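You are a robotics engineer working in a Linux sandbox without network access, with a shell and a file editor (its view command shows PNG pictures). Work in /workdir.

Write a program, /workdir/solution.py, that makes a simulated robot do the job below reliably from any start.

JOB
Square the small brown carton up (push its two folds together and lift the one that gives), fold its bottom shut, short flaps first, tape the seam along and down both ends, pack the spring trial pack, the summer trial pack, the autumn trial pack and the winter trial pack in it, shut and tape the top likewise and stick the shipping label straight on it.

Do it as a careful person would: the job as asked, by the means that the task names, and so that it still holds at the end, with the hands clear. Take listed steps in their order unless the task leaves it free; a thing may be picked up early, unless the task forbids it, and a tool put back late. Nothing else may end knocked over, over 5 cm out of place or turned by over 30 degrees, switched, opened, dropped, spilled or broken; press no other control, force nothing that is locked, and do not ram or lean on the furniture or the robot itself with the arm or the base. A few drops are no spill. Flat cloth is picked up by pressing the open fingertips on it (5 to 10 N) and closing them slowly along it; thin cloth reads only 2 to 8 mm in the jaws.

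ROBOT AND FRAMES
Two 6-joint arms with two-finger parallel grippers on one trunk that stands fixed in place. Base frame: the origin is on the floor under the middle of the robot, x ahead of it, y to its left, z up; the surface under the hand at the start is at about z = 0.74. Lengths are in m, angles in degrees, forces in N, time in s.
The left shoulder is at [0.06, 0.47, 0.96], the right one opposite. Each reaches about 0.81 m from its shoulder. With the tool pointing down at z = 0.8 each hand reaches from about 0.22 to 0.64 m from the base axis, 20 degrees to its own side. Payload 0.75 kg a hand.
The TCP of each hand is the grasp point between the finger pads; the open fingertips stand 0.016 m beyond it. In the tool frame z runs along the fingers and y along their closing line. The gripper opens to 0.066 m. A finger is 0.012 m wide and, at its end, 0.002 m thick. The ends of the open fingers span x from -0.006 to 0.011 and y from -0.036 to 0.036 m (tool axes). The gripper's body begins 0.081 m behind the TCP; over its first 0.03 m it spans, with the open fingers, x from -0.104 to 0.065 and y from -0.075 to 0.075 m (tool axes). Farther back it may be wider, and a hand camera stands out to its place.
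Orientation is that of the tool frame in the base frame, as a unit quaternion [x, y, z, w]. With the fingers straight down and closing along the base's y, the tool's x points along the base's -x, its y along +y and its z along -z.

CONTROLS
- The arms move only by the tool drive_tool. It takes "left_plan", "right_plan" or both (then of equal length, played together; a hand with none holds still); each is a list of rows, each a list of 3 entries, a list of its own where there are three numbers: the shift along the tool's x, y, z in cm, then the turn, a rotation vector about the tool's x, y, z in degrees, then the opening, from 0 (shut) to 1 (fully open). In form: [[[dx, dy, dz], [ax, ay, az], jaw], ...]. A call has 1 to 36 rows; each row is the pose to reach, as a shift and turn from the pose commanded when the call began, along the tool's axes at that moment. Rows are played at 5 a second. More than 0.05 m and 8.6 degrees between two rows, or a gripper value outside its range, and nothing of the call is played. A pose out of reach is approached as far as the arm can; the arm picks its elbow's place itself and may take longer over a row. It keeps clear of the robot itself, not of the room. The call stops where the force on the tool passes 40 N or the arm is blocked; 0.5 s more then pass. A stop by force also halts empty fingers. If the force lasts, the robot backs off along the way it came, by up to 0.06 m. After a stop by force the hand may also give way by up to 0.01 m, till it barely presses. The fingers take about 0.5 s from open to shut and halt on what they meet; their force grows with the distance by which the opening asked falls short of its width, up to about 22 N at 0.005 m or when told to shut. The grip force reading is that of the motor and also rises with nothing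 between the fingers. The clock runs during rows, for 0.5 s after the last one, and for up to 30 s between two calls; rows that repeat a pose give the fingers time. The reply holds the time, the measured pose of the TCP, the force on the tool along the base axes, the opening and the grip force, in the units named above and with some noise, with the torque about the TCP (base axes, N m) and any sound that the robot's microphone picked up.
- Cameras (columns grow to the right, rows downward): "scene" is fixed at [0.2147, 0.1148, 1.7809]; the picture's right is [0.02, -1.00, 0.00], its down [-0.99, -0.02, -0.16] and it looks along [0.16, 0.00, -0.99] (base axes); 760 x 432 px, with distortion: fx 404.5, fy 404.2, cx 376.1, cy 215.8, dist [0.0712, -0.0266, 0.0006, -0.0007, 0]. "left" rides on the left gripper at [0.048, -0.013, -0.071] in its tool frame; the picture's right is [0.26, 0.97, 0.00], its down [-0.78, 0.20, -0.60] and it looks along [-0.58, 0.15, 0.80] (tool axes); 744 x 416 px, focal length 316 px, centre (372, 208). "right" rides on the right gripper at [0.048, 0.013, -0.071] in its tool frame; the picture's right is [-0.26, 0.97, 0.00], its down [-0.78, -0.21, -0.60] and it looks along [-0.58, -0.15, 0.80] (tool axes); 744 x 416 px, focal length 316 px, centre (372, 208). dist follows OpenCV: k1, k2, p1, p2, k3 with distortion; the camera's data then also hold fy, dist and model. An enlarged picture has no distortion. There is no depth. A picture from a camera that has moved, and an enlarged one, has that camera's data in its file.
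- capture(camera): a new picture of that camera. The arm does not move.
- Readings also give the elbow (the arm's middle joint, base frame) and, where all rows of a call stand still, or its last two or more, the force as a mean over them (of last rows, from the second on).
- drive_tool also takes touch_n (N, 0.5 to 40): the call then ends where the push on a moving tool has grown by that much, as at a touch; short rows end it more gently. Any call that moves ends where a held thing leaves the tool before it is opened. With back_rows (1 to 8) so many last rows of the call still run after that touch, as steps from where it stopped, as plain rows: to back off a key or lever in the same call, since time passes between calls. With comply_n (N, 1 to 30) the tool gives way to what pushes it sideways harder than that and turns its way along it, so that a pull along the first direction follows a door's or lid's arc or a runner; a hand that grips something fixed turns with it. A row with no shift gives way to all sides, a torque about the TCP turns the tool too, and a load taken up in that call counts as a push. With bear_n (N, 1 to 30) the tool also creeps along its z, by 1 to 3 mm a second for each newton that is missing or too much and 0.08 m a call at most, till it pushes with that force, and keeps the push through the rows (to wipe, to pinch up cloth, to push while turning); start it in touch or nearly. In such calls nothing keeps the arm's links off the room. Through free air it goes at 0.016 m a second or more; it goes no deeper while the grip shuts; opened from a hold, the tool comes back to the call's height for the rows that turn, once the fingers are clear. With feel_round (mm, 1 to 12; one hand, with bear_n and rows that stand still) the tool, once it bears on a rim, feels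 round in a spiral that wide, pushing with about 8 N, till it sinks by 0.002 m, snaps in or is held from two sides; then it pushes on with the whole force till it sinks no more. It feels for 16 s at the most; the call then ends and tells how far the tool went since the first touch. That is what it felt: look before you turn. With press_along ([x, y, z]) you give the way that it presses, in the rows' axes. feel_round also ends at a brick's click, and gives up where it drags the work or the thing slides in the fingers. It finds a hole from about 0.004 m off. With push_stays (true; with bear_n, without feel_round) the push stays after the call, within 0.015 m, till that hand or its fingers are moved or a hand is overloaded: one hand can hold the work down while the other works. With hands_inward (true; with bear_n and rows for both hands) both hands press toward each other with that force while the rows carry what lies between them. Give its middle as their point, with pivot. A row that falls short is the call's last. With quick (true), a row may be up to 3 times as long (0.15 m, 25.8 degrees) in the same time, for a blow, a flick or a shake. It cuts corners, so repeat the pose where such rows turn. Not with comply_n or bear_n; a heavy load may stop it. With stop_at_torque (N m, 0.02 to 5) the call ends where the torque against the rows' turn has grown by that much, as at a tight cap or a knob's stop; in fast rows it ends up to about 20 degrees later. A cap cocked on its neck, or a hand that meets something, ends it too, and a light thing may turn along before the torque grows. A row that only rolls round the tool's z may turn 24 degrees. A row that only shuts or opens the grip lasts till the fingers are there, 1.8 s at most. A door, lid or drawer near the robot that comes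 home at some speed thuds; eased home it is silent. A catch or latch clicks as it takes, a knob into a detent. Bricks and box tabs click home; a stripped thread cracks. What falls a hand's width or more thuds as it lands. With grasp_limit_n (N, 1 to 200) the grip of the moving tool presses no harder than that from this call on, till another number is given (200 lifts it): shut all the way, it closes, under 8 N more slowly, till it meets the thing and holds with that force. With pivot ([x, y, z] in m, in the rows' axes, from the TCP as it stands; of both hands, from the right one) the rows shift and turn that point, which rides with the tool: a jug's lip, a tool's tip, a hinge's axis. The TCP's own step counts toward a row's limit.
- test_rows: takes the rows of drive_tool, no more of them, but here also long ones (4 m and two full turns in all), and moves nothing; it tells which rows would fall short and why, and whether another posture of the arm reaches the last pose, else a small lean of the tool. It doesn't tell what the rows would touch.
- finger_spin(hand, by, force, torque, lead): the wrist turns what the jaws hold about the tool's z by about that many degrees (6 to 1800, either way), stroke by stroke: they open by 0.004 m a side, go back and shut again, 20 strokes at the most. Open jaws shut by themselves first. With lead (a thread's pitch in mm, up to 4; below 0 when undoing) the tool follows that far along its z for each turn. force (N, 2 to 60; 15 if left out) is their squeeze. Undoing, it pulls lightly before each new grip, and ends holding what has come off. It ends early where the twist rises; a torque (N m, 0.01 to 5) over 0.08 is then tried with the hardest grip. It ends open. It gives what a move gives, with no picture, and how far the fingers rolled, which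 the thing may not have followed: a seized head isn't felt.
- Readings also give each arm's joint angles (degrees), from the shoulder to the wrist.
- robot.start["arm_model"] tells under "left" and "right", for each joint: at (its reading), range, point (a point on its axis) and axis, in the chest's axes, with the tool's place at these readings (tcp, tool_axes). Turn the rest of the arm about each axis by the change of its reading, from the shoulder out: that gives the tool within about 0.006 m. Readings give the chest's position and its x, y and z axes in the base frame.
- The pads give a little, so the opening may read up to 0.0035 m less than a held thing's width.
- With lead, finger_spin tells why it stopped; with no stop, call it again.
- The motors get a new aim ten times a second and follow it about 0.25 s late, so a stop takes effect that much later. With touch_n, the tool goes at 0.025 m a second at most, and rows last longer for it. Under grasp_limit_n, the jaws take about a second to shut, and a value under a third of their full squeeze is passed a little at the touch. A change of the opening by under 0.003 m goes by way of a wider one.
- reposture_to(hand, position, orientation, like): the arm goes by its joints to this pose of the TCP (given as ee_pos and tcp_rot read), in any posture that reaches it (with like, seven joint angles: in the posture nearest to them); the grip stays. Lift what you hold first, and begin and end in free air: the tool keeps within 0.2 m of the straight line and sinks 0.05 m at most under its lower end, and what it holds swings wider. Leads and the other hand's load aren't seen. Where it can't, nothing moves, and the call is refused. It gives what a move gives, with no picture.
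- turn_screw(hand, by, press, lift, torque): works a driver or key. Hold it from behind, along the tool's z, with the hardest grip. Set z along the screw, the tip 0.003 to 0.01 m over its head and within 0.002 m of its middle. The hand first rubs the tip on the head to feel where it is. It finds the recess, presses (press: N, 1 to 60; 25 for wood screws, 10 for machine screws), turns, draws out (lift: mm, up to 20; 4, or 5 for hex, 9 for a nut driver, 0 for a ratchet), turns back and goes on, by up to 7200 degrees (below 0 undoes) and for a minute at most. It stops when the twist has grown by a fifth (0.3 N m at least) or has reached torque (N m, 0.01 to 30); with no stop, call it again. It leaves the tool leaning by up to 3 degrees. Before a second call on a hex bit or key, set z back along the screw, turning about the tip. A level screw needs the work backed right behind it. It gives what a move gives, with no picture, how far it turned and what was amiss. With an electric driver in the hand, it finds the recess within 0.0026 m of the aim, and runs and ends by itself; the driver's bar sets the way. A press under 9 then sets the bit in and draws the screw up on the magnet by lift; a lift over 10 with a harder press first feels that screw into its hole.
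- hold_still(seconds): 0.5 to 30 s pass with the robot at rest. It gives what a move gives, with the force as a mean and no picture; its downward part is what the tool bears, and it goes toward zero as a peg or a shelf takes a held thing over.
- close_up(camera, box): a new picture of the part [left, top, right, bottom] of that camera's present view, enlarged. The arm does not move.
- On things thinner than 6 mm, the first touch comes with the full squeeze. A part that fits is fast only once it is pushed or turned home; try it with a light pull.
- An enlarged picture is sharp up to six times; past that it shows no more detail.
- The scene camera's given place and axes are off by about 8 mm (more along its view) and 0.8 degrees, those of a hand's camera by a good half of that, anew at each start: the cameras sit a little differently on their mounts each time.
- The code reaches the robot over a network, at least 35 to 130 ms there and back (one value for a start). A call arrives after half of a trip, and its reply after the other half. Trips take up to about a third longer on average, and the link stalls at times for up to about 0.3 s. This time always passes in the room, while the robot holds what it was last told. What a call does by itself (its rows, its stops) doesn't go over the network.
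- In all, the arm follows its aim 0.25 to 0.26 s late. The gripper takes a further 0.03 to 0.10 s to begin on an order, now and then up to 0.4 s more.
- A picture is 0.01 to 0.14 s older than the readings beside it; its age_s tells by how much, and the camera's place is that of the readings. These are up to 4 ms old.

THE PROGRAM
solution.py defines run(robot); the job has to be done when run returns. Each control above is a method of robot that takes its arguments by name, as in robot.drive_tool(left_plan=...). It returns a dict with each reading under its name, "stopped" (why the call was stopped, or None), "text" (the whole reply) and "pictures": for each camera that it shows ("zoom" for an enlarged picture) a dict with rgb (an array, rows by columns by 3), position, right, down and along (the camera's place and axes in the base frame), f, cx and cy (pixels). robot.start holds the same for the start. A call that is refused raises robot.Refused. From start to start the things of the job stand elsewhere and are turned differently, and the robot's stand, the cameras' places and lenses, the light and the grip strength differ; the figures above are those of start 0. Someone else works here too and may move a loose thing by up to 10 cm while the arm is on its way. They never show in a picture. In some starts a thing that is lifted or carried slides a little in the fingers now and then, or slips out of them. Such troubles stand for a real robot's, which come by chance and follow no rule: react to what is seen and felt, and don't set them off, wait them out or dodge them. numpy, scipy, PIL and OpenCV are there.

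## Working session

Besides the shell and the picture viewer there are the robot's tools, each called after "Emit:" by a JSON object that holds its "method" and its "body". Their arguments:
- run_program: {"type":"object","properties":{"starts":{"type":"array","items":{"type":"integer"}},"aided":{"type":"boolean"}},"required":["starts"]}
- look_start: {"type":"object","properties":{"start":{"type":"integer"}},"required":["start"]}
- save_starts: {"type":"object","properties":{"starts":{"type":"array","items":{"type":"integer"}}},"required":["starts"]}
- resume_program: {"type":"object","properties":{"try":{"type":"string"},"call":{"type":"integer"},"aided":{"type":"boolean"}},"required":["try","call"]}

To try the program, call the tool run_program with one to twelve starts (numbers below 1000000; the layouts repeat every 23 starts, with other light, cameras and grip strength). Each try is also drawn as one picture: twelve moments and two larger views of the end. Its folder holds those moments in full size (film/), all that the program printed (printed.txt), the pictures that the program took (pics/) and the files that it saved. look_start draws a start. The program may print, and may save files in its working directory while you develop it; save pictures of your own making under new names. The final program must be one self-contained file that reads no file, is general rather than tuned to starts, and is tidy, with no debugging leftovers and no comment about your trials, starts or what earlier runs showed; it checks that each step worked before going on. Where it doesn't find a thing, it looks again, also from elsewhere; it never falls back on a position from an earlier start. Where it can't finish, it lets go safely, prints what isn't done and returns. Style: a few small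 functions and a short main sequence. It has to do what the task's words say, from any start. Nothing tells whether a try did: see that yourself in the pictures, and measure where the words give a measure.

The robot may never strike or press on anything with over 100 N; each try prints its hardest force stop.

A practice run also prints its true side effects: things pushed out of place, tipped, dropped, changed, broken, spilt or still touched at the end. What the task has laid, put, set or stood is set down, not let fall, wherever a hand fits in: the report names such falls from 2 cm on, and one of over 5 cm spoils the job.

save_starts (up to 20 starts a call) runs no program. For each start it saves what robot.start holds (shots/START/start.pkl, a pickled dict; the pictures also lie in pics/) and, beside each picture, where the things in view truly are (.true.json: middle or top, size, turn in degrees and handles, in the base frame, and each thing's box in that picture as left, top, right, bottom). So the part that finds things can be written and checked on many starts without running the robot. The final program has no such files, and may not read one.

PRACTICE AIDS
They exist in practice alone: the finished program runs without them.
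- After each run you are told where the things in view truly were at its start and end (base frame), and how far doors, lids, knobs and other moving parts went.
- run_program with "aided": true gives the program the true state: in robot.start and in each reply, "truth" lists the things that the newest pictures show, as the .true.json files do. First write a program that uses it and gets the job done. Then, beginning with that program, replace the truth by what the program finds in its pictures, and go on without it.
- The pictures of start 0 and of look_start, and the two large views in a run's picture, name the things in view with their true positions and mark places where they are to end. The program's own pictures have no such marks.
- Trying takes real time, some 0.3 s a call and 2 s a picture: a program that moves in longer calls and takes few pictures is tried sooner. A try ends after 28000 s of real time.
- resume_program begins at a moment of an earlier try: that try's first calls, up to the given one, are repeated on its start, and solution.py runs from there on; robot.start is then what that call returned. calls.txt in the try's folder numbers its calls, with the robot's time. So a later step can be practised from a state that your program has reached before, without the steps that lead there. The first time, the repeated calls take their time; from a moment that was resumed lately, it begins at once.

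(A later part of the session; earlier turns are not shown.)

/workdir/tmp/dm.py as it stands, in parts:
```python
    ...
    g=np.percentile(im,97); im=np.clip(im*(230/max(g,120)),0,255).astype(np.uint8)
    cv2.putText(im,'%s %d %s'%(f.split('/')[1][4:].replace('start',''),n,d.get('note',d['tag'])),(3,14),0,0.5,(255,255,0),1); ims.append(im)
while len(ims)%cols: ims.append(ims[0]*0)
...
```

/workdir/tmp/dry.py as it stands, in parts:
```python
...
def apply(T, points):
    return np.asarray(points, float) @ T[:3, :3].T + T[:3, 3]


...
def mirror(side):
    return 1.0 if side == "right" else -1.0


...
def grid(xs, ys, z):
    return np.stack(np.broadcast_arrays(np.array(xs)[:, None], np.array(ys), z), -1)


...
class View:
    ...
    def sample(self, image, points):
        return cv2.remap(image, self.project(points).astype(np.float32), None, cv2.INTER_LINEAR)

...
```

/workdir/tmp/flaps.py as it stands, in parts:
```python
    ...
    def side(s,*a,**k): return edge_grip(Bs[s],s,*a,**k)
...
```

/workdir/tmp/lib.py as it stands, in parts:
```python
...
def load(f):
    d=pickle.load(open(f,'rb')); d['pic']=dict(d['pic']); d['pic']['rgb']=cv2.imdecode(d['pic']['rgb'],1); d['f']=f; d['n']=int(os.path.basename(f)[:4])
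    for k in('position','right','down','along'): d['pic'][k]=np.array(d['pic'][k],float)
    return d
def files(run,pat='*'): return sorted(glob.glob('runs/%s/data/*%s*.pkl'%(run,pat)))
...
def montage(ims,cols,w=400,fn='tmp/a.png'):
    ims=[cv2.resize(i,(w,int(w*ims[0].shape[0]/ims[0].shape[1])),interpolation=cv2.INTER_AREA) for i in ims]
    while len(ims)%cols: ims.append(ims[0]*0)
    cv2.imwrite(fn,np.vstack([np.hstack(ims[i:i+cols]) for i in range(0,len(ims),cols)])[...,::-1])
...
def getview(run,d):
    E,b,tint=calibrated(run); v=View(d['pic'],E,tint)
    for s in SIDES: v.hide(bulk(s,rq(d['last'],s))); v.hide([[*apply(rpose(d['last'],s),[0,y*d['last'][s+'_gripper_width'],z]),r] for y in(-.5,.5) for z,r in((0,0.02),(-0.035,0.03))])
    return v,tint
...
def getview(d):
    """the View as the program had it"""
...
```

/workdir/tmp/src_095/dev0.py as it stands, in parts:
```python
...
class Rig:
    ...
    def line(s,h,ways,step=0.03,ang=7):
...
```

```bash
cd /workdir; sed -n 260,500p src/eye.py; cat src/aided.py
```

```text
            if (margin(q) > 12 and q[2] < 140 and abs(q[3]) < 100 and q[4] > 15 and lowest(T) > 0.88
                    and (np.abs(p / self.whole.size - 0.5) < 0.42).all() and np.linalg.norm(np.cross(unit(T[:3, 3] - origin), T[:3, 2])) > 0.65
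                    and clearance(origin, T[None, :3, 3], np.vstack([bulk(side, q), bulk(other, self.rig.angles(other))])) > 0):
                poses.append((T, q))
        chosen = poses[:1]
        while len(chosen) < min(9, len(poses)):
            chosen.append(max(poses, key=lambda a: min(np.linalg.norm((a[1] - q) * [2, 2, 2, 1, 1, 0.3]) for _, q in chosen)))
        return [T for T, _ in sorted(chosen, key=lambda a: a[1][5])]

    def show(self, side):
        """Show the fingertips to the scene camera; returns the readings and the picture for each pose."""
        rig, shown = self.rig, []
        for T in self.showings(side):
            rig.fly(**{side: T}, jaw=0.0)
            shown.append((side, rig.reading(side), rig.angles(side), self.view(rig.reading(side)[:3, 3], 0.08)))
        park(rig, side)
        return shown

    def calibrate(self, shown):
        """Learn the errors of the scene camera's pose and of the joint readings from where the fingertips are seen."""
        def errors(x):
            x, origin = x * np.r_[[0.008] * 3, [0.6] * 3, [0.9, 0.3, 0.4, 2.0, 1.3, 0] * 2], shift(self.whole.camera[:3, 3])
            return origin @ twist(x) @ inv(origin), dict(zip(SIDES, x[6:].reshape(2, 6)))

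        def expected(x):
            error, bias = errors(x)
            return [(view, inv(error) @ biased(s, T, bias[s], q)) for s, T, q, view in shown]

        def misses(x):
            return np.array([(view.project(apply(T, TIP * Z)) - p) / view.scale(T[:3, 3]) for (view, T), p in zip(expected(x), tips)])

        x = np.zeros(18)
        for reach in (0.05, 0.008):
            tips, sure = map(np.array, zip(*[view.wedge(apply(T, FINGERS), apply(T, TIP * Z), reach) for view, T in expected(x)]))
            weight = np.clip(sure / 0.3 - 1, 0, 1)[:, None] / 0.0006
            for loss in ("soft_l1", "cauchy"):
                x = least_squares(lambda x: np.r_[(weight * misses(x)).ravel(), x], x, loss=loss, f_scale=2.0, xtol=1e-3).x
        good = [s for (s, *_), miss, score in zip(shown, misses(x), sure) if np.linalg.norm(miss) < 0.002 and score > 0.38]; log("  cal", ''.join(s[0] for s in good), (1000 * np.linalg.norm(misses(x), axis=1)).round(1), 'sure %.2f' % np.median(sure))
        if min(good.count(s) for s in SIDES) < 5:
            raise Failed("the fingertips are not seen well enough")
        self.error, self.rig.bias = errors(x)

    def find_edge(self):
        """Learn where the table's near edge is."""
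        self.whole, xs = self.view(), np.arange(0.16, 0.4, 0.002)
        table = self.whole.sample(self.whole.votes(table=1, grey=-1), grid(xs, np.arange(-0.3, 0.45, 0.004), TABLE))
        self.edge = xs[np.argmin(np.cumsum((table > 0.3).mean(axis=1) - 0.15))]

    def trim_wrist(self, side):
        """Learn the error of the last joint's reading from how the lying carton is turned in the hand's picture."""
        for _ in range(3):
            self.tube()
            view = self.from_above(side, *self.lying[:2])
            self.tints[side], votes = view.tint, view.votes(**BROWN)
            x = view.fit(votes, lambda *p: tube_shape(*p, self.lying[3]), self.lying[:3], [0.015, 0.015, 6], 12)[0]; log("  trim", side, x - self.lying[:3], view.match(votes, tube_shape(*x, self.lying[3])))
            if view.match(votes, tube_shape(*x, self.lying[3])) > 0.8 and close(place(*x), place(*self.lying[:3]), 0.045, 15):
                self.rig.bias[side][5] += mirror(side) * (x[2] - self.lying[2])
                return

    # packs

    def pack_votes(self, view, name):
        return view.votes(**{**dict.fromkeys(PACKS, -0.1), name: 1, "white": 0.1, "tape": 0.5 if name == "autumn" else 0, "grey": -0.4})

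    def fit_pack(self, view, name, P, lies, spread):
        """The best of the ways in which a pack may lie near P (turn and size): how well it matches, its frame and its size."""
        votes, fits = self.pack_votes(view, name), []
        for by, size in lies:
            x, score = view.fit(votes, lambda *x: [block(place(*x), size)], numbers(P @ turn(Z, by)), [spread, spread, 1500 * spread], 12)
            fits.append((score, view.match(votes, [block(place(*x), size)]), place(*x), size))
        return max(fits, key=lambda fit: fit[0])[1:]

    def spot_pack(self, view, name):
        x = view.scan(self.pack_votes(view, name), PACK[:2], TABLE + 0.025, (0.2, 0.72), (-0.25, 0.5), range(0, 180, 15))
        return self.fit_pack(view, name, place(*x), [(0, PACK), (90, PACK)], 0.008)

    def pack(self, name):
        """Where a pack is, and its size as it lies."""
        def find(view, closer):
            match, P, _ = self.spot_pack(view, name)
            if match > 0.35:
                view = closer(block(P, PACK))
                fit = self.fit_pack(view, name, P, [(0, PACK)], 0.005)
                for orders in ([[0, 1, 2]], [[0, 1, 2], [2, 1, 0], [2, 0, 1]]):          # flat, then also on a side or on end
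                    if fit[0] < 0.9:
                        fit = self.fit_pack(view, name, fit[1], [(by, PACK[order]) for by in (0, 90) for order in orders], 0.008)
                self.match = fit[0]
                return fit[1:] if fit[0] > 0.65 else None

        return self.search("the %s pack" % name, find, "left", (0.4, 0.35), (0.45, 0.1), (0.6, 0.3))

    def pack_stays(self, name, P, size):
        """Whether the left hand's camera sees the pack where it was found."""
        match, Q, _ = self.fit_pack(self.hand_view("left"), name, P, [(0, size)], 0.008); log("  stays", round(match, 2), np.array(numbers(inv(P) @ Q)))
        return match > 0.6 and close(P, Q, 0.018, 12)

    def obstacles(self, name):
        """Frames and sizes of the label feeder and of the packs on the table, but for this one."""
        view = self.view()
        found = [self.spot_pack(view, other) for other in PACKS if other != name and other not in self.packed]
        L = place(*self.spot_label(view)) @ shift(0.014, 0, 0)
        return [(P, size) for match, P, size in found if match > 0.35] + [(L, FEEDER)]

    def in_carton(self, name):
        """Whether the colour of a pack shows in the open carton."""
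        B = self.standing

        def area(view):
            inside = view.sample(view.votes(**{name: 1}), apply(B, grid(np.arange(-0.1, 0.1, 0.002), np.arange(-0.07, 0.07, 0.002), -0.04))); log("  inside", name, (inside > 0.5).sum() * 0.002**2)
            return (inside > 0.5).sum() * 0.002**2

        return area(self.view(block(B, [LENGTH, WIDTH, 0]))) > 0.0015 or area(self.from_above("left", *(B[:2, 3] + [0.1, -0.12]))) > 0.001

    # carton

    def find_tube(self):
        """Search the table for the lying carton, which may have been moved, turned or opened since it was last seen."""
        view = self.view()
        votes, last = view.votes(**BROWN), self.lying
        yaws = np.arange(-180, 0, 8) if last is None else last[2] + np.arange(-80, 81, 8)
        starts = [[*view.scan(votes, (0.37, 0.25), TABLE + 0.02, (0.25, 0.6), (-0.35, 0.2), yaws), 2]]
        starts += [] if last is None else [[*last[:3], angle] for angle in (25, 75)]
        x = max((view.fit(votes, tube_shape, x, [0.025, 0.025, 8, 3 + x[3] / 6], 12) for x in starts), key=lambda fit: fit[1])[0]
        if last is None:                        # the print tells the long wall from the short one
            ink = [view.sample(view.light, apply(lying(*x), grid(np.arange(u, u + 0.1, 0.002), np.arange(-0.03, 0.03, 0.002), 0.01))).std() for u in (0.1, -0.05)]
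            x[2] += 180 * (ink[1] > ink[0])
        return x

    def tube(self, changed=False):
        """The lying carton: the frame of its lower long wall and the angle of its short walls."""
        for afresh in (changed or self.lying is None, True, True):
            x = self.find_tube() if afresh else self.lying
            view = self.view(tube_shape(*x))
            votes = view.votes(**BROWN)
            x, _ = view.fit(votes, tube_shape, x, [0.012, 0.012, 4, 8]); self.match = view.match(votes, tube_shape(*x))
            if view.match(votes, tube_shape(*x)) > 0.85:
                self.lying = x
                return lying(*x), abs(x[3])
        raise Failed("the lying carton is not seen clearly")

    def box(self, state, near=None):
        """The frame of the standing carton, and the angles of its two long flaps, near and far."""
        def shape(*x):
            return box_shape(B[2, 3], *x)

        B = self.standing if near is None else near
        flaps, spread = {OPEN: ([0, 0, -10, 0], [8, 8, 15, 8]), FOLDED: ([38, 86, 38, 86], [10, 1, 10, 1]), SHUT: ([88, 90, 88, 90], [2, 1, 2, 1])}[state]
        for reach in (0.02, 0.06):
            view = self.view(shape(*numbers(B), 0, *flaps), 3 * reach)
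            votes = view.votes(**BROWN, white=0 if state == SHUT else -0.7)
            x = view.fit(votes, lambda *p: shape(*p, 0, *flaps), numbers(B), [reach, reach, 6 + 200 * reach], 10)[0]
            x, _ = view.fit(votes, shape, [*x, 0, *flaps], [0.005, 0.005, 3, 8 if state == OPEN else 2, *spread], 18); self.match = view.match(votes, shape(*x)); self.x = x
            if view.match(votes, shape(*x)) > (0.8 if reach < 0.05 else 0.6):
                self.standing = place(*x[:3], B[2, 3])
                return self.standing, [self.flap_angle(view, B[2, 3], x[:4], k, x[4 + k]) for k in (0, 2)]
        raise Failed("the carton does not stand as it should")

    def flap_angle(self, view, z, x, k, outline):
        """A flap's angle, told by the dark line of its free edge or else by the carton's outline."""
        size = 2 * int(0.0035 * view.scale(np.array([*x[:2], z]))) + 1
        lines = cv2.morphologyEx(np.log(view.light + 6), cv2.MORPH_BLACKHAT, np.ones((size, size), np.uint8))
        angles = outline + np.arange(-24, 25, 1.5)
        edges = np.array([np.linspace(*box_shape(z, *x, a, a, a, a)[4 + k, 2:], 42)[1:-1] for a in angles])
        seen = 1.0 - view.sample(view.hidden, edges)
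        dark = (view.sample(cv2.GaussianBlur(np.minimum(lines, 0.6), (0, 0), size / 6), edges) * seen).sum(axis=1) / (seen.sum(axis=1) + 5)
        dark *= 1 - np.abs(angles - outline) / 150
        return angles[dark.argmax()] - 2 if dark.max() > 0.1 else outline

    def tape_on_top(self, B):
        """For points along the seam, whether tape is seen there."""
        view = self.view(block(B, [LENGTH, WIDTH, 0]))
        strip = view.sample(view.votes(**TAPE), apply(B, grid(np.arange(-0.1, 0.101, 0.005), np.arange(-0.012, 0.013, 0.003), BOARD)))
        return (strip > 0).mean(axis=1) > 0.5

    def tape_on_wall(self, side, B):
        view = self.hand_view(side)
        strip = view.sample(view.votes(**TAPE), apply(B, grid(np.arange(0.02, -0.075, -0.003), np.arange(-0.012, 0.013, 0.003), 0)[..., [2, 1, 0]] + [mirror(side) * 0.1135, 0, 0]))
        log("  wall", side, ''.join('#' if t else '.' for t in (strip > 0).mean(axis=1) > 0.5))

    # tape gun and label

    def fit_gun(self, view, G, turns=(0,)):
        votes = view.votes(red=1)
        fits = [view.fit(votes, lambda *x: gun_shape(place(*x, G[2, 3])), numbers(G @ turn(Z, by)), [0.01, 0.01, 10], 12) for by in turns]
        G = place(*max(fits, key=lambda fit: fit[1])[0], G[2, 3])
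        return view.match(votes, gun_shape(G)), G

    def gun(self):
        """The frame of the lying tape gun, in the middle of its roll; x points to its nose."""
        def find(view, closer):
            x, y, _ = view.scan(view.votes(red=1), (0.06, 0.06), TABLE + 0.055, (0.3, 0.75), (-0.65, -0.2), [0])
            _, G = self.fit_gun(view, place(x, y, 10, TABLE + 0.029), (-30, 0, 30))
            if view.holds(gun_shape(G)):
                match, G = self.fit_gun(closer(gun_shape(G), 0.02), G); self.match = match
                return G if match > 0.7 else None

        return self.search("the tape gun", find, "right", (0.5, -0.47), (0.5, -0.25), (0.65, -0.5))

    def gun_stays(self, G):
        """Whether the right hand's camera sees the tape gun where it was found."""
        match, H = self.fit_gun(self.hand_view("right"), G); log("  stays", round(match, 2), np.array(numbers(inv(G) @ H)))
        return match > 0.6 and close(G, H, 0.02, 10)

    def held_gun(self, G):
        """The frame of the gun, which is held near G but may have turned and slid in the fingers."""
        def frame(swing, pitch, aside):
            return G @ shift(0, 0, aside) @ turn(Y, swing, HANDLE) @ turn(Z, pitch, HANDLE)

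        view = self.view(tape_shape(G))
        votes = view.votes(**TAPE)
        H = frame(*view.fit(votes, lambda *x: tape_shape(frame(*x)), [4, 0, 0], [7, 1.5, 0.006])[0]); self.match = view.match(votes, tape_shape(H))
        if view.match(votes, tape_shape(H)) < 0.65:
            raise Failed("the tape gun does not sit well in the hand")
        return H

    def spot_label(self, view):
        return view.scan(view.votes(white=1, grey=-0.2), LABEL, TABLE + FEEDER[2], (0.45, 0.75), (0.05, 0.45), range(-45, 46, 9))

    def fit_label(self, view, L, spread):
        def shape(*x):
            return [block(place(*x, L[2, 3]), [*LABEL, 0])]

        votes = view.votes(white=1, grey=-0.4)
        x, _ = view.fit(votes, shape, numbers(L), [spread, spread, 5], 12); self.match = view.match(votes, shape(*x))
        log("  label match %.2f" % self.match)
        return place(*x, L[2, 3]) if view.match(votes, shape(*x)) > 0.65 else None

    def label_on(self, L):
        """The label's frame, if it lies near L."""
        return self.fit_label(self.view(block(L, [LENGTH, WIDTH, 0])), L, 0.01)

    def label(self):
        """The label's frame on its feeder; x points away from its free end."""
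        def find(view, closer):
            L = place(*self.spot_label(view), TABLE + FEEDER[2])
            return self.fit_label(closer(block(L, [*LABEL, 0])), L, 0.006)

        return self.search("the label", find, "left", (0.6, 0.25), (0.55, 0.4))
def diff(A,B,period=360): return '(%.0f %.0f %.1f)'%(*(1000*(A-B)[:2,3]),wrap(heading(A[:3,0])-heading(B[:3,0]),period))
def safe(f):
    def h(*a,**k):
        try: f(*a,**k)
        except (KeyError,IndexError) as e: log('   (no truth)',repr(e))
    return h
def at3(T): return '%.3f %.3f %.0f'%tuple(numbers(T))
class Seen(Eye):
    """the real eye, with its answers logged beside the truth"""
    def watch(s,f,report,*a,**k):
        t=time.process_time()
        try: r=f(s,*a,**k)
        except Failed:
            log('  NOT SEEN',f.__name__,'#%d'%s.rig.robot.n,'match %.2f'%getattr(s,'match',0)); raise
        safe(lambda: log('  %s #%d'%(f.__name__,s.rig.robot.n),report(s.rig,r),'m%.2f'%getattr(s,'match',0),'%.1fs'%(time.process_time()-t)))(); return r
    def tube(s,**k): return s.watch(Eye.tube,lambda g,r:'%s a%.0f true a%.0f err %s'%(at3(r[0]),r[1],twall(g),diff(r[0],CF(g))),**k)
    def box(s,*a): return s.watch(Eye.box,lambda g,r:'%s %s f%s true %s w%.0f t%s err %s'%(a[0],at3(r[0]),np.round(r[1]).astype(int),tflaps(g),twall(g),g.robot.now.get('C',{}).get('tilt'),diff(r[0],BF(g))),*a)
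    def pack(s,n): return s.watch(Eye.pack,lambda g,r:'%s %s %s err %s tilt %s'%(n,at3(r[0]),'' if (r[1]==PACK).all() else r[1],diff(r[0],TP(g,n+' trial pack'),180),g.robot.truth[n+' trial pack']['tilt']),n)
    def gun(s): return s.watch(Eye.gun,lambda g,r:'%s err %s'%(at3(r),diff(r,GF(g))))
    def held_gun(s,G): return s.watch(Eye.held_gun,lambda g,r:'moved %s %s err %s'%((1000*(apply(inv(G)@r,ROLLER)-ROLLER)).round(),rotvec(inv(G)@r).round(1),(1000*(apply(inv(s.standing)@r,ROLLER)-apply(inv(BF(g))@gun_true(g),ROLLER))).round()),G)
    def label(s): return s.watch(Eye.label,lambda g,r:'%s err %s'%(at3(r),diff(r,TP(g,'shipping label')@turn(Z,90),180)))
    def in_carton(s,n): return s.watch(Eye.in_carton,lambda g,r:'%s %s at %s tilt %s'%(n,r,apply(inv(BF(g)),g.robot.truth[n+' trial pack']['centre']).round(3),g.robot.truth[n+' trial pack']['tilt']),n)
    def find_edge(s):
        Eye.find_edge(s); log('  edge %.3f'%s.edge,'cam',s.whole.camera[:3,3],'rest',s.rig.rest['right'][:2,3])
    def trim_wrist(s,side):
        Eye.trim_wrist(s,side); log('  bias',side,s.rig.bias[side].round(1))
    @safe
    def note(s,tag,gun=None):
        g=s.rig; t=g.robot.truth
        if not NOTES or not t: return
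        F=[g.force(h).round(0).astype(int) for h in SIDES]
        if tag=='grasp': s.view(gun_shape(GF(g)),0.05); log('    grasp',apply(inv(GF(g)),g.pose('right')[:3,3])-HANDLE,g.width('right')); return
        if not isinstance(tag,str): s.view(tube_shape(*s.lying),0.06); log('   ',tag,'#%d'%g.robot.n,round(twall(g)),at3(CF(g)),*F); return
        s.view(block(s.standing,[0.24,0.2,0]),0.06); B=BF(g); x=''
        if gun: G=inv(B)@gun_true(g); x='roller %s phi %.0f read %s'%(apply(G,ROLLER).round(3),heading([-G[2,0],-G[0,0]]),gun.now().round(3))
        elif 'label' in g.task:
            l=t['shipping label']; x='label %s %s %s'%(apply(inv(B),l['centre']).round(3),round(wrap(l['yaw']+90-heading(B[:3,0]))),l['tilt'])
        log('   ',tag,'#%d'%g.robot.n,at3(B),tflaps(g),*F,x)
NOTES=1
def roller_note(s,p=None,error=None):
    g=s.rig; x=''; mm=lambda v:re.sub(' +',' ',str((1000*np.array(v)).round().astype(int)))
    rip='rip' in re.findall(r'\w+',g.last['text'])
    if NOTES<2 and not rip: return
    if NOTES>2 and g.robot.truth:
        g.robot.eye.view(block(s.B,[0.24,0.2,0]),0.06); G=inv(BF(g))@gun_true(g); x='true %s phi %.0f'%(mm(apply(G,ROLLER)),heading([-G[2,0],-G[0,0]]))
    log('   #%d'%g.robot.n,*(('want',mm(p),'err',mm(error)) if p is not None else ()),'read',mm(s.now()),x,'F',(s.B[:3,:3].T@g.force('right')).round().astype(int),'RIP %d'%s.stuck if rip else '')
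Roller.note=roller_note
def job(robot,run=None,ck=None,stop=None,tries=3,notes=1,skip=()):
    global NOTES; NOTES=notes
    g,eye=begin(robot,run,ck)
    for k,(what,step,*a) in list(enumerate(STEPS))[g.k:stop]:
        if k in skip: continue
        g.task=what; g.k=k; snap(g,'s%d'%k); log('==',k,what,'call',g.robot.n,'t',g.last['clock'])
        try: persist(g,eye,step,*a,tries=tries)
        except (Failed,robot.Refused) as e: log('GAVE UP',what,e); return g,eye
    g.k=k+1; snap(g,'s%d'%(k+1)); log('FINISHED call',g.robot.n,'t',g.last['clock']); return g,eye
def guarded(f):
    import traceback
    try: f()
    except Exception as e: log('CRASH',repr(e)[:300],' < '.join('%s:%d'%(t.name,t.lineno) for t in traceback.extract_tb(e.__traceback__)[::-1][:8]))
```

```bash
cd /workdir; ls runs | tail -14; for k in 230 231 233 236 239 246 252; do echo "=== $k"; grep -E "wall|  tape |^==.*tap|astride|held_gun" runs/096_start$k/log.txt | cut -c1-170; done
```

```text
095_start247
095_start252
096_start230
096_start231
096_start233
096_start234
096_start236
096_start238
096_start239
096_start242
096_start243
096_start244
096_start246
096_start252
=== 230
== 8 taping the bottom call 219 t 369.1
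   astride 13 -2
  held_gun #259 moved [1. 9. 4.] [-0.  -2.1  2.7] err [ 11.  -3. -14.] m0.91 0.4s
  tape #########################################
  wall left ################################
  wall right ##############################..
== 16 taping the top call 552 t 840.6
   astride 9 -4
  held_gun #589 moved [ 0.  2. -2.] [0.  0.3 0.6] err [  5.  -3. -10.] m0.88 0.7s
  tape #########################################
  wall left ###########################.....
  wall right ################################
=== 231
== 8 taping the bottom call 228 t 422.8
   astride 11 4
  held_gun #266 moved [ 1.  6. -0.] [0.  2.3 1.9] err [1. 2. 3.] m0.84 0.4s
  tape #########################################
  wall left #############################...
  wall right #########################.......
== 16 taping the top call 545 t 908.0
   astride 7 2
  held_gun #602 moved [ -1.   4. -22.] [0.1 8.5 1.3] err [ 2. -1.  5.] m0.86 0.5s
  tape #########################################
  wall left ################################
  wall right ################################
=== 233
== 8 taping the bottom call 241 t 428.2
   astride 9 9
  held_gun #279 moved [0. 1. 2.] [0.  1.8 0.4] err [ 0. -2.  8.] m0.85 0.4s
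  tape .................########################
   astride -3 8
   astride -2 8
  held_gun #469 moved [0. 2. 4.] [0.  0.9 0.5] err [-0. -1.  7.] m0.85 0.8s
  tape #########################################
  wall left ##########################......
  wall right ###########################.....
== 16 taping the top call 742 t 1082.8
   astride 5 6
  held_gun #783 moved [0. 2. 6.] [0.  1.2 0.6] err [3. 1. 7.] m0.82 0.5s
  tape #########################################
  wall left ########################........
  wall right ################################
=== 236
== 8 taping the bottom call 248 t 435.4
   astride 13 15
  held_gun #286 moved [ -0.  10. -22.] [0.2 7.8 3. ] err [ 5. -3. -3.] m0.87 0.5s
  tape #########################################
  wall left ###########################.....
  wall right ######################..........
== 16 taping the top call 560 t 882.7
   astride 12 13
  held_gun #595 moved [ -1.   5. -19.] [0.1 7.8 1.6] err [4. 2. 4.] m0.86 0.5s
  tape #########################################
  wall left ###########################.....
  wall right ################################
=== 239
== 8 taping the bottom call 238 t 412.4
   astride 12 7
  held_gun #281 moved [ -8.   0. -34.] [ 0.  16.7  0. ] err [ 3. -1.  5.] m0.72 0.5s
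   astride -3 7
  held_gun #413 moved [ -7.  -0. -31.] [-0.  15.7 -0. ] err [2. 3. 5.] m0.71 0.4s
   astride -2 7
  held_gun #541 moved [ -4.   1. -20.] [ 0.  12.5  0.3] err [3. 9. 1.] m0.70 0.7s
=== 246
== 8 taping the bottom call 217 t 386.6
   astride 10 6
  held_gun #256 moved [-0.  4. -2.] [0.1 5.5 1.4] err [ 4.  6. -2.] m0.72 0.5s
  tape #########################################
  wall left #####################...........
  wall right #######.........................
=== 252
== 8 taping the bottom call 211 t 383.2
   astride 16 6
  held_gun #257 moved [ 1.  6. 11.] [-0.  -2.8  1.9] err [ 7. -2. -2.] m0.82 0.5s
  tape #########################################
  wall left ##########################......
  wall right ###########################.....
```

```bash
cd /workdir; awk '/^== 8/,/^== 9/' runs/096_start230/log.txt | cut -c1-170; cat tmp/h2.py; ls runs/096_start230 | head -30
```

```text
== 8 taping the bottom call 219 t 369.1
  box #220 folded 0.345 -0.008 -91 f[45 39] true [39, 40, 88, 88] w88 t90 err (-5 -0 -0.5) m0.93 0.5s
  box #222 folded 0.345 -0.008 -91 f[45 39] true [39, 40, 88, 88] w88 t90 err (-5 -0 -0.5) m0.93 0.5s
  box #229 folded 0.376 -0.136 -44 f[46 88] true [38, 38, 86, 86] w90 t90 err (-1 -4 -0.7) m0.92 0.6s
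  box #231 folded 0.378 -0.135 -44 f[84 87] true [38, 38, 86, 86] w90 t90 err (1 -3 -1.1) m0.93 0.6s
    pressed #237 0.373 -0.136 -41 [90, 90, 90, 90] [-2 -4 15] [ 4  2 16] 
  box #243 shut 0.363 -0.135 -42 f[88 88] true [90, 90, 90, 90] w90 t90 err (-8 4 -1.0) m0.94 0.6s
   astride 13 -2
  gun #245 0.514 -0.414 9 err (-10 1 0.4) m0.95 1.0s
  stays 0.9 [ 0.0046 -0.0049  0.0859]
    grasp [-0.0078  0.001  -0.0005] 0.0217
  held_gun #259 moved [1. 9. 4.] [-0.  -2.1  2.7] err [ 11.  -3. -14.] m0.91 0.4s
   #261 read [156 -5 -20] true [149 -3 -4] phi 32 F [-1  0 -3] 
   #263 read [141 -7 -59] true [134 -5 -44] phi 32 F [ 3  2 -3] 
   #265 read [139 -3 -56] true [132 -2 -39] phi 33 F [-5 -4 -5] 
   #267 want [125 0 -56] err [ 1 3 10] read [115 -3 -59] true [124 0 -59] phi 23 F [15  6 -5] RIP 1
   #269 want [125 0 -49] err [ 2 1 14] read [109 -1 -52] true [125 3 -56] phi 20 F [ 9  2 -7] 
   #271 want [125 0 -42] err [ 3 0 10] read [107 0 -39] true [128 3 -45] phi 19 F [ 8  2 -8] 
   #273 want [125 0 -36] err [3 0 4] read [106 0 -26] true [125 2 -31] phi 20 F [ 8  0 -8] RIP 2
   #275 want [125 0 -29] err [3 0 2] read [106 0 -17] true [126 3 -23] phi 20 F [ 9  1 -8] 
   #277 want [125 0 -22] err [3 0 1] read [106 0 -9] true [128 3 -16] phi 19 F [ 9  1 -8] RIP 3
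   #279 want [125 0 -16] err [ 3 -1 -1] read [106 1 0] true [126 4 -6] phi 20 F [ 8  1 -8] 
   #281 want [125 0 -9] err [ 7 -7 6] read [76 7 22] true [62 8 34] phi 34 F [ 4  5 -4] RIP 4
   #283 want [125 0 -2] err [ 9 -2 15] read [64 2 28] true [59 0 39] phi 34 F [ 1  2 -7] 
   #285 read [133 -3 16] true [126 -6 27] phi 26 F [ 1  2 -6] 
   #287 read [97 -1 22] true [86 -3 32] phi -7 F [ 1  6 -2] 
   #289 read [98 -3 23] true [88 -3 33] phi -8 F [-1 -1 -8] 
   #291 want [100 0 14] err [2 6 8] read [97 -6 8] true [87 -5 15] phi -7 F [ 0  1 -2] 
   #293 want [90 0 14] err [0 4 6] read [89 -4 10] true [81 -5 14] phi -8 F [ 1  1 -2] 
   #295 want [80 0 14] err [-1 -1 4] read [81 1 12] true [71 1 13] phi -7 F [0 0 4] RIP 5
   #297 want [71 0 14] err [-8 -3 2] read [78 3 12] true [68 1 14] phi -8 F [2 3 7] 
   #299 want [61 0 14] err [-3 -2 1] read [64 2 13] true [56 -1 13] phi -8 F [3 3 8] RIP 6
   #301 want [51 0 14] err [-1 -2 0] read [52 2 13] true [44 -1 13] phi -8 F [1 4 7] 
   #303 want [41 0 14] err [ 0 -1 0] read [41 1 13] true [34 -2 13] phi -8 F [2 4 8] RIP 7
   #305 want [32 0 14] err [-1 -1 0] read [32 1 13] true [23 -4 14] phi -8 F [2 3 6] 
   #307 want [22 0 14] err [0 1 0] read [22 -1 14] true [13 -4 13] phi -8 F [2 4 6] RIP 8
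   #309 want [12 0 14] err [1 0 0] read [11 0 14] true [ 1 -6 14] phi -8 F [1 2 5] 
    half #317 0.371 -0.137 -42 [90, 90, 90, 90] [ 3 -2 17] [1 0 4] roller [-0.002 -0.007  0.013] phi -7 read [ 0.009 -0.     0.013]
   #319 want [ 4 0 14] err [-1 0 0] read [ 5 0 13] true [-4 -8 13] phi -8 F [2 0 4] 
   #321 want [-6 0 14] err [-1 1 0] read [-5 -1 14] true [-15 -8 13] phi -8 F [ 2 -1  5] 
   #323 want [-16 0 14] err [1 0 0] read [-18 0 14] true [-27 -8 13] phi -8 F [ 1 -1  4] RIP 9
   #325 want [-27 0 14] err [-3 0 0] read [-24 0 14] true [-35 -8 13] phi -8 F [ 3 -2  4] 
   #327 want [-37 0 14] err [0 1 0] read [-37 -1 14] true [-46 -8 13] phi -9 F [ 2 -1  3] RIP 10
   #329 want [-47 0 14] err [-2 0 0] read [-45 0 13] true [-54 -9 13] phi -9 F [ 2 -4  5] 
   #331 want [-57 0 14] err [0 0 0] read [-57 0 14] true [-68 -7 13] phi -9 F [ 2 -3  3] RIP 11
   #333 want [-67 0 14] err [1 1 0] read [-69 -1 14] true [-79 -8 13] phi -9 F [ 3 -1  3] RIP 12
   #335 want [-78 0 14] err [-3 -1 0] read [-75 1 14] true [-86 -10 13] phi -9 F [ 2 -3  4] 
   #337 want [-88 0 14] err [-2 -1 0] read [-86 1 14] true [-97 -7 13] phi -9 F [ 3 -3  4] RIP 13
   #339 want [-98 0 14] err [-1 -1 0] read [-97 1 14] true [-107 -6 13] phi -9 F [ 2 -3  3] 
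   #341 read [-113 -1 31] true [-121 -11 28] phi -28 F [ 3 -4 -6] 
   #343 read [-142 0 15] true [-147 -10 12] phi -52 F [ 5 -4 -6] 
   #345 read [-138 0 -3] true [-141 -11 -7] phi -60 F [ 4 -4 -4] 
    round #346 0.371 -0.137 -42 [90, 90, 90, 90] [ 2 -1 17] [ 1 -5 -4] roller [-0.14  -0.011 -0.006] phi -60 read [-0.138 -0.    -0.003]
   #348 want [-125 0 -5] err [-3 -3 20] read [-107 3 -6] true [-127 -7 -26] phi -51 F [-14   5  -4] RIP 14
   #350 want [-125 0 -12] err [-3 -3 14] read [-104 3 -4] true [-129 -8 -26] phi -49 F [-12   4  -5] 
   #352 want [-125 0 -19] err [-3 -3 6] read [-104 3 -3] true [-128 -10 -24] phi -49 F [-13   6  -6] 
   #354 want [-125 0 -26] err [-4 0 3] read [-99 0 -3] true [-128 -9 -25] phi -50 F [-13   5  -5] 
   #356 want [-125 0 -34] err [-4 0 -1] read [-99 0 -6] true [-127 -10 -28] phi -50 F [-12   4  -4] 
   #358 want [-125 0 -41] err [-4 1 -4] read [-99 -1 -9] true [-127 -10 -31] phi -49 F [-11   2  -2] 
   #360 want [-125 0 -48] err [-4 1 -5] read [-99 -1 -15] true [-129 -11 -37] phi -49 F [-9  0 -2] 
   #362 want [-125 0 -55] err [-4 0 -5] read [-99 0 -23] true [-129 -12 -45] phi -49 F [-6  0 -2] RIP 15
   #364 want [-125 0 -62] err [-4 0 -3] read [-99 0 -32] true [-129 -11 -54] phi -49 F [-7  0 -2] 
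    down #365 0.375 -0.141 -41 [90, 90, 90, 90] [ 0 -2 16] [-6  5 -2] roller [-0.129 -0.011 -0.054] phi -49 read [-0.099 -0.    -0.032]
   #367 read [-148 1 -27] true [-178 -13 -48] phi -48 F [ 5 -4 -4] 
   #369 read [-147 0 27] true [-183 -15 11] phi -33 F [-2  0 -6] 
  #372 drive_tool:  | heard: snap
   #373 read [-147 0 43] true [-178 -4 31] phi -28 F [-2  2 -5] 
   #375 read [ 2 2 58] true [-23 4 54] phi -10 F [-1  5 -1] 
   #377 read [172 -2 45] true [150 -1 45] phi 4 F [-3 -4 -8] 
  box #384 shut 0.371 -0.142 -42 f[88 89] true [90, 90, 90, 90] w90 t90 err (-4 -2 -1.0) m0.92 0.8s
  tape #########################################
  wall left ################################
  wall right ##############################..
== 9 turning it over call 390 t 556.0
exec(open('/workdir/tmp/lib.py').read())
run,a,b=sys.argv[1],int(sys.argv[2]),int(sys.argv[3])
for n in range(a,b+1):
    d,e,_,_=pickle.load(open('runs/%s/ck/%d.pkl'%(run,n),'rb')); l=d['last']; B=e['standing']
    P=biased('right',rpose(l,'right'),d['bias']['right'],rq(l,'right')); G=inv(B)@P@inv(holding(45))
    print(n,(1000*apply(G,ROLLER)).round(),'phi %.0f'%heading([-G[2,0],-G[0,0]]),(B[:3,:3].T@l['right_ft_force']).round(),'w%.4f'%l['right_gripper_width'],[x[:230] for x in l['text'].split('\n') if 'heard' in x or 'times' in x])
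calls.txt
ck
data
film
film.png
log.txt
pics
printed.txt
solution.py
```

```bash
cd /workdir; ls runs/096_start230/data | grep tape_on_wall; cat tmp/lib.py; cat tmp/pics.py; cat src/dev.py
```

```text
0388_tape_on_wall_left.pkl
0389_tape_on_wall_right.pkl
0722_tape_on_wall_left.pkl
0723_tape_on_wall_right.pkl
import sys,os,glob,pickle,json
os.chdir('/workdir')
exec(''.join(open('src/%s.py'%n).read() for n in ('core','things','rig','eye','job') if os.path.exists('src/%s.py'%n)))
np.set_printoptions(precision=4, suppress=True, linewidth=200)
def log(*a): print(*a)
def load(f):
    d=pickle.load(open(f,'rb')); d['pic']=dict(d['pic']); d['pic']['rgb']=cv2.imdecode(d['pic']['rgb'],1); d['f']=f; d['n']=int(os.path.basename(f)[:4])
    for k in('position','right','down','along'): d['pic'][k]=np.array(d['pic'][k],float)
    return d
def files(run,pat='*'): return sorted(glob.glob('runs/%s/data/*%s*.pkl'%(run,pat)))
def proj(pic,P,E=np.eye(4)):
    """E: correction applied to the points (true base -> the camera's nominal world)"""
    d=apply(E,P)-pic['position']
    x=d@pic['right']/(d@pic['along']); y=d@pic['down']/(d@pic['along'])
    if 'dist' in pic:
        k1,k2,p1,p2,k3=pic['dist']; r2=x*x+y*y; s=1+k1*r2+k2*r2*r2+k3*r2**3
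        x,y=x*s+2*p1*x*y+p2*(r2+2*x*x),y*s+p1*(r2+2*y*y)+2*p2*x*y
    return np.stack([pic['cx']+pic['f']*x,pic['cy']+pic.get('fy',pic['f'])*y],-1)
def rpose(last,s):
    T=shift(last[s+'_ee_pos']); T[:3,:3]=Rotation.from_quat(last[s+'_tcp_rot']).as_matrix(); return T
def rq(last,s): return np.delete(np.array(last[s+'_joint angles'],float),2)
CUBE=np.array([[a,b,c] for a in(-.5,.5) for b in(-.5,.5) for c in(-.5,.5)])
def corr(v,c): return shift(c)@twist(v)@shift(-c)
def truecam(run,verbose=False):
    fn='runs/%s/truecam.npy'%run
    if os.path.exists(fn) and not verbose: return np.load(fn)
    obs=[]; k=run.split('start')[1]
    pic=json.load(open('shots/%s/pics/000_scene.json'%k))
    for a in('position','right','down','along'): pic[a]=np.array(pic[a],float)
    for t in json.load(open('shots/%s/pics/000_scene.true.json'%k))['things']:
        if 'box' in t and len(t.get('size',''))==3 and t.get('tilt',0)<=2 and t['name'] not in('red tape gun','leaflet'):
            obs.append((pic,apply(place(*t['centre'][:2],t['yaw'],t['centre'][2]),CUBE*t['size']),np.array(t['box'],float),t['name']))
    c=obs[0][0]['position']
    def res(v):
        E=corr(v,c); r=[]
        for pic,P,b,n in obs:
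            uv=proj(pic,P,E); e=(np.r_[uv.min(0),uv.max(0)]-b)/pic['f']*1000*np.linalg.norm(P[0]-c)
            e[(b<=1)|(b>=np.array([757,429,757,429]))]=0; r.append(e)
        return np.r_[np.concatenate(r),v[:3]/0.008,v[3:]/0.6]
    s=least_squares(res,np.zeros(6),loss='cauchy',f_scale=1.5,x_scale=[.01,.01,.01,1,1,1])
    if verbose: print(run,len(obs),s.x,'med',np.median(np.abs(s.fun)).round(2),'shift at table',(1000*(apply(corr(s.x,c),[0.38,0,0.85])-[0.38,0,0.85])).round(1),'cam',c)
    if verbose>1: print(np.c_[s.fun[:-6].reshape(-1,4).round(1)],[o[3] for o in obs])
    np.save(fn,corr(s.x,c)); return corr(s.x,c)
def montage(ims,cols,w=400,fn='tmp/a.png'):
    ims=[cv2.resize(i,(w,int(w*ims[0].shape[0]/ims[0].shape[1])),interpolation=cv2.INTER_AREA) for i in ims]
    while len(ims)%cols: ims.append(ims[0]*0)
    cv2.imwrite(fn,np.vstack([np.hstack(ims[i:i+cols]) for i in range(0,len(ims),cols)])[...,::-1])
def shot(k):
    d=pickle.load(open('shots/%s/start.pkl'%k,'rb')); pic=dict(d['pictures']['scene'])
    for a in('position','right','down','along'): pic[a]=np.array(pic[a],float)
    T={t['name'].replace('small brown carton','C').strip():t for t in json.load(open('shots/%s/pics/000_scene.true.json'%k))['things']}
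    return d,pic,T
SHOTS=sorted(int(os.path.basename(p)) for p in glob.glob('shots/*'))
def calibrated(run):
    fn='runs/%s/cal.pkl'%run
    if os.path.exists(fn): return pickle.load(open(fn,'rb'))
    O=[]
    for f in files(run,'calleft')+files(run,'calright'):
        d=load(f); s=d['tag'][3:]; T=rpose(d['last'],s); v=View(d['pic'],tint=(0,1)); o=v.camera[:3,3]
        if np.linalg.norm(np.cross(unit(T[:3,3]-o),T[:3,2]))<0.5: continue
        p,sc=v.wedge(apply(T,finger_shape(0)),0.035); p=p+v.project(apply(T,TIP*Z))
        if sc>0.62: O.append((s,rq(d['last'],s),T,v,p))
    def res(x):
        E=inv(corr(x[:6],o)); r=[(v.project(apply(E@biased(s,T,x[6:12] if s=='left' else x[12:],q),TIP*Z))-p)/v.scale(T[:3,3])*2000 for s,q,T,v,p in O]
        return np.r_[np.ravel(r),x[:3]/0.007,x[3:6]/0.55,x[6:]/np.tile([.85,.3,.4,1.5,1.3,1.5],2)]
    s=least_squares(res,np.zeros(18),loss='soft_l1',x_scale=np.r_[[.01]*3,[1]*15]); print(run,len(O),'rms',np.sqrt(np.mean(s.fun[:-18]**2)).round(2),'max',np.abs(s.fun[:-18]).max().round(1),(s.x[:3]*1000).round(0),s.x[3:].round(1))
    E=corr(s.x[:6],o); r=(E,{'left':s.x[6:12],'right':s.x[12:]},View(load(files(run,'cal0')[0])['pic'],E).table_colour()); pickle.dump(r,open(fn,'wb')); return r
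def getview(run,d):
    E,b,tint=calibrated(run); v=View(d['pic'],E,tint)
    for s in SIDES: v.hide(bulk(s,rq(d['last'],s))); v.hide([[*apply(rpose(d['last'],s),[0,y*d['last'][s+'_gripper_width'],z]),r] for y in(-.5,.5) for z,r in((0,0.02),(-0.035,0.03))])
    return v,tint
def draw(v,parts,txt='',votes=None):
    im=v.rgb.copy() if votes is None else cv2.cvtColor(np.uint8(127+127*np.clip(votes,-1,1)),cv2.COLOR_GRAY2RGB)
    for p in v.project(parts): cv2.polylines(im,[cv2.convexHull(np.int32(p*16))],True,(255,0,255),1,cv2.LINE_AA,4)
    cv2.putText(im,txt,(4,24),0,.8,(255,255,0),2); return im
RUNS=[r[5:] for r in sorted(glob.glob('runs/086_*'))]
class Off(Eye):
    def __init__(s,views,tint): s.views=list(views); s.tint=tint; s.packed=set()
    def view(s,points=None,margin=0): return s.views[0] if points is None else s.views[-1]
    def hand_view(s,side): return s.views[-1]
def twall(t):
    for k in('C left wall','C right wall'):
        if k in t: return t[k]['now']
    if 'C back wall' in t: return 180-t['C back wall']['now']
def tC(t):
    if 'C' in t: c=t['C']; return place(*c['centre'][:2],c['yaw'])
    c=t['C inside']; return place(*c['top'][:2],c['yaw'])@shift(0,0.045,0)
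def tB(t):
    if 'C' in t:
        c=t['C']; up=c['centre'][2]>0.83; a=twall(t) or 90
        return place(c['centre'][0],c['centre'][1],c['yaw'],0.917 if up else 0.845)@shift(0.075*cosd(a),0.0768*sind(a) if up else -0.0768*sind(a),0)
    t=t['C inside']; return place(t['top'][0],t['top'][1],t['yaw'],0.917 if t['top'][2]>0.88 else 0.845)
def tflaps(d):
    up=tB(d['now'])[2,3]>0.88; w='bottom' if up else 'top'
    return [round(d['truth'].get('C %s %s flap'%(n,w),{}).get('now',0)) for n in ('front' if up else 'back','right','back' if up else 'front','left')]
def getview(d):
    """the View as the program had it"""
    e=d['eye']; cam=d['camera']
    if cam=='scene':
        v=View(d['pic'],e['error'],e['tints']['scene'])
        for s in SIDES:
            T=biased(s,rpose(d['last'],s),d['bias'][s],rq(d['last'],s))
            v.hide(bulk(s,rq(d['last'],s))); v.hide([[*apply(T,[0,y*d['last'][s+'_gripper_width'],z]),0.02-z/3] for y in(-.5,.5) for z in(0,-0.035)])
    else:
        R=rpose(d['last'],cam); v=View(d['pic'],biased(cam,R,d['bias'][cam],rq(d['last'],cam))@inv(R),e['tints'].get(cam)); v.hidden[:]=1
    return v
exec(open('/workdir/tmp/lib.py').read())
# pics.py cols width run:n,n ...
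ims=[]
for a in sys.argv[3:]:
    r,ns=a.split(':'); r=r.replace('_','_start')
    for n in ns.split(','):
        f=glob.glob('runs/%s/data/%04d_*'%(r,int(n)))
        if not f: print('none',r,n); continue
        im=load(f[0])['pic']['rgb'].copy(); cv2.putText(im,'%s #%s'%(r[9:],n),(4,24),0,.8,(255,255,0),2); ims.append(im)
montage(ims,int(sys.argv[1]),int(sys.argv[2]))


# ================= development only
import pickle, time, os, sys, json, copy, glob
np.set_printoptions(precision=4, suppress=True, linewidth=200)
LOG=open('log.txt','a') if os.path.basename(os.path.dirname(os.getcwd()))=='runs' else sys.stdout
def log(*a):
    print(*a,file=LOG); LOG.flush()
def print(*a,**k):
    import builtins; builtins.print(*a,**k)
    if not k and LOG is not sys.stdout: log('PRINT',*a)
class Spy:
    def __init__(s,robot):
        s.g=None; s.eye=None; s.r=robot; s.start=robot.start; s.Refused=robot.Refused; s.n=0; s.truth={}; s.now={}; s.note(robot.start)
    def note(s,r):
        if 'truth' in r:
            s.now={t['name'].replace('small brown carton','C').strip():t for t in r['truth']}
            s.truth.update(s.now)
    def __getattr__(s,name):
        f=getattr(s.r,name)
        def call(**kw):
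            if s.g is not None and s.n: snap(s.g,str(s.n))
            r=f(**kw); s.n+=1; s.note(r)
            lines=[l for l in r['text'].split('\n') if not l.strip().startswith(('clock','left_','right_','chest','left j','right j','stops so far')) and l.strip() and 'times; it has' not in l and not (l.startswith('heard: rip') and 'snap' not in l)]
            if (r.get('stopped') and 'as much as was asked' not in r['stopped']) or (not r.get('stopped') and lines and name not in('capture','close_up')): log('  #%d %s:'%(s.n,name),str(r.get('stopped') or '')[:90],'|',' / '.join(l[:200] for l in lines if l not in str(r.get('stopped')) and str(r.get('stopped')) not in l))
            if name in('capture','close_up') and s.eye is not None:
                pic=dict(r['pictures']['zoom' if name=='close_up' else kw['camera']]); pic['rgb']=cv2.imencode('.png',pic['rgb'],[cv2.IMWRITE_PNG_COMPRESSION,1])[1]
                fr=sys._getframe(1); tags=[]
                while fr and len(tags)<1:
                    if fr.f_code.co_name not in('look','view','hand_view','find','area','search','from_above','<lambda>'): tags.append(fr.f_code.co_name)
                    fr=fr.f_back
                os.makedirs('data',exist_ok=True)
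                pickle.dump(dict(tag=tags[0],camera=kw['camera'],pic=pic,now=s.now,truth=dict(s.truth),last={a:b for a,b in s.g.last.items() if a not in('pictures','truth')},bias=s.g.bias,eye=eye_state(s.eye)),open('data/%04d_%s_%s.pkl'%(s.n,tags[0],kw['camera'] if name=='capture' or kw['camera']!='scene' else 'zoom'),'wb'))
            return r
        return call
Rig.warn=lambda s,side,worst,B,q: worst<0 and log('  LIMIT',side,round(worst,1),B[:3,3],q.round(0))
def eye_state(e):
    d={k:v for k,v in e.__dict__.items() if k!='rig'}
    if 'whole' in d: d['whole']={k:v for k,v in d['whole'].__dict__.items() if k not in('rgb','light','chroma','hidden')}
    return d
def show(g,h,tag=''):
    P=g.pose(h); A=g.aim[h]
    log(tag,h[0],'#%d t%.0f'%(g.robot.n,g.last['clock']),'p',P[:3,3],'e',((P-A)[:3,3]*1000).round(0),rotvec(P@inv(A)).round(1),'F',g.force(h),'M',g.last[h+'_moment'],'w',g.width(h),'q',g.angles(h).round(0))
def snap(g,name):
    os.makedirs('ck',exist_ok=True)
    d={k:v for k,v in g.__dict__.items() if k!='robot'}
    d['last']={k:v for k,v in d['last'].items() if k!='pictures'}; d['aim']=g.aim
    pickle.dump((d,eye_state(g.robot.eye) if g.robot.eye else None,g.robot.n,g.robot.truth),open('ck/%s.pkl'%name,'wb'))
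def begin(robot,run=None,name=None):
    spy=Spy(robot)
    if run is None:
        g=Rig(spy); eye=Seen(g); g.k=0; g.task=''
    else:
        d,e,n,truth=pickle.load(open(sorted(glob.glob('/workdir/runs/%s*/ck/%s.pkl'%(run,name)),key=len)[0],'rb')); d.pop('aim'); g=Rig.__new__(Rig); g.__dict__.update(d); g.robot=spy; spy.n=n; spy.truth={**truth,**spy.truth}
        eye=Seen.__new__(Seen); eye.__dict__.update(e); eye.rig=g; w=View.__new__(View); w.__dict__.update(e['whole']); eye.whole=w
        log('resumed at',n,'clock',g.last['clock'],robot.start.get('clock'))
    spy.g=g; spy.eye=eye; return g,eye
def CF(g):
    t=g.robot.truth
    if 'C' in g.robot.now or 'C inside' not in g.robot.now:
        c=t['C']; return shift(c['centre'][0],c['centre'][1],0.74)@turn(Z,c['yaw'])
    c=t['C inside']; return shift(c['top'][0],c['top'][1],0.74)@turn(Z,c['yaw'])@shift(0,0.045,0)
def twall(g):
    t=g.robot.now
    for k in('C left wall','C right wall'):
        if k in t: return t[k]['now']
    if 'C back wall' in t: return 180-t['C back wall']['now']
    return g.robot.truth['C left wall']['now']
def BF(g):
    t=g.robot.now
    if 'C' in t:
        c=t['C']; up=c['centre'][2]>0.83; a=twall(g)
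        return place(c['centre'][0],c['centre'][1],c['yaw'],0.917 if up else 0.845)@shift(0.075*cosd(a),0.0768*sind(a) if up else -0.0768*sind(a),0)
    t=t.get('C inside') or g.robot.truth['C inside']
    return place(t['top'][0],t['top'][1],t['yaw'],0.917 if t['top'][2]>0.88 else 0.845)
def tflaps(g):
    up=BF(g)[2,3]>0.88; w='bottom' if up else 'top'
    return [round(g.robot.truth.get('C %s %s flap'%(n,w),{}).get('now',0)) for n in ('front' if up else 'back','back' if up else 'front','left','right')]
def TP(g,name):
    t=g.robot.truth[name]; return place(t['centre'][0],t['centre'][1],t['yaw'])
def GF(g):
    t=g.robot.truth['red tape gun']; return place(t['centre'][0],t['centre'][1],t['yaw'],0.769)@shift(0.036,0.008,0)
def gun_true(g):
    t=g.robot.truth['red tape gun']; c=np.array(t['centre']); d=np.array(t['handles'][0])-c
    y=(g.pose('right')@inv(holding(45)))[:3,1]
    A=tool(c,d,y=y); R=tool([-0.036,-0.008,0],[-0.0943,-0.0167,0],y=Y)
    return A@inv(R)
def dump(g,*keys):
    for k,v in sorted(g.robot.now.items()):
        if k.startswith(keys or 'C'): log('   ',k,{a:b for a,b in v.items() if a not in('name','box','moves','shut_open','handles','size')})
def variant(options):
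    import fcntl
    with open('/workdir/tmp/counter','a+') as f:
        fcntl.flock(f,fcntl.LOCK_EX); f.seek(0); n=len(f.read()); f.write('x')
    v=options[n%len(options)]; log('VARIANT',v,time.strftime('%H:%M:%S')); return v
class Dry:
    """kinematic stand-in for the robot"""
    Refused=Exception; n=0
    def __init__(s,aim=None,q=None):
        s.aim=aim or {h:finger([0.27,-0.43*mirror(h),1.02],0,10) for h in SIDES}; s.q=q or {h:joints(h,s.aim[h],np.array([0,0,90,0,60,0.])) for h in SIDES}
        s.w={h:0.066 for h in SIDES}; s.t=0; s.verbose=False; s.start=s.reply()
    def reply(s):
        r={'clock':s.t,'text':'','stopped':None,'pictures':{}}
        for h in SIDES:
            r.update({h+'_ee_pos':s.aim[h][:3,3].tolist(),h+'_tcp_rot':Rotation.from_matrix(s.aim[h][:3,:3]).as_quat().tolist(),h+'_joint angles':np.insert(s.q[h],2,0).tolist(),h+'_gripper_width':s.w[h],h+'_ft_force':[0,0,0],h+'_moment':[0,0,0]})
        return r
    def drive_tool(s,**kw):
        out=''
        for h in SIDES:
            rows=kw.get(h+'_plan')
            if not rows: continue
            n=len(rows)
            A=s.aim[h]; worst=99; fast=0; low=99
            for d,a,j in rows:
                T=A@twist([*(np.array(d)/100),*a]); q=joints(h,T,s.q[h]); worst=min(worst,margin(q))
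                if q is not None: fast=max(fast,np.abs(q-s.q[h]).max()); s.q[h]=q; low=min(low,q[2])
            s.aim[h]=T; s.w[h]=j*JAW
            out+=' %s m%.0f f%.0f e%.0f %s'%(h[0],worst,fast,low,s.q[h].round(0).astype(int))
        s.t+=n/5+0.5; print('  dry t%.0f'%s.t,out); return s.reply()
    def reposture_to(s,hand,position,orientation,like):
        T=shift(position); T[:3,:3]=Rotation.from_quat(orientation).as_matrix(); s.aim[hand]=T; s.q[hand]=joints(hand,T,np.delete(like,2)); print('  repose',hand,s.q[hand].round(0)); return s.reply()
    def capture(s,**k): return s.reply()
    close_up=hold_still=capture
def dry(): return Rig(Dry())
```

```bash
cd /workdir; cat > tmp/w1.py <<'EOF'
exec(open('/workdir/tmp/lib.py').read())
ims=[]
for run in sys.argv[1:]:
    for f in files(run.replace('_','_start'),'tape_on_wall'):
        d=load(f); v=getview(d); B=d['eye']['standing']; side=d['camera']
        # rectified wall picture: rows z from +0.03 to -0.11, columns v
        zs=np.arange(0.02,-0.11,-0.0007); vs=np.arange(-0.08,0.08,0.0007)
        P=apply(B,grid(zs,vs,0)[...,[2,1,0]]+[mirror(side)*0.1135,0,0])
        im=v.sample(v.rgb,P).copy(); im=np.uint8(np.clip(im*(130/np.median(im)),0,255))
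        for z in (0,-0.02,-0.04,-0.06): cv2.line(im,(0,int((0.02-z)/0.0007)),(12,int((0.02-z)/0.0007)),(255,0,255),1)
        cv2.putText(im,'%s %d %s'%(run[4:],d['n'],side[0]),(2,14),0,.5,(255,255,0),1); ims.append(im)
montage(ims,6,229)
EOF
python3 tmp/w1.py 096_230 096_231 096_233 096_236 096_246 096_252
```

```text
(no output)
```

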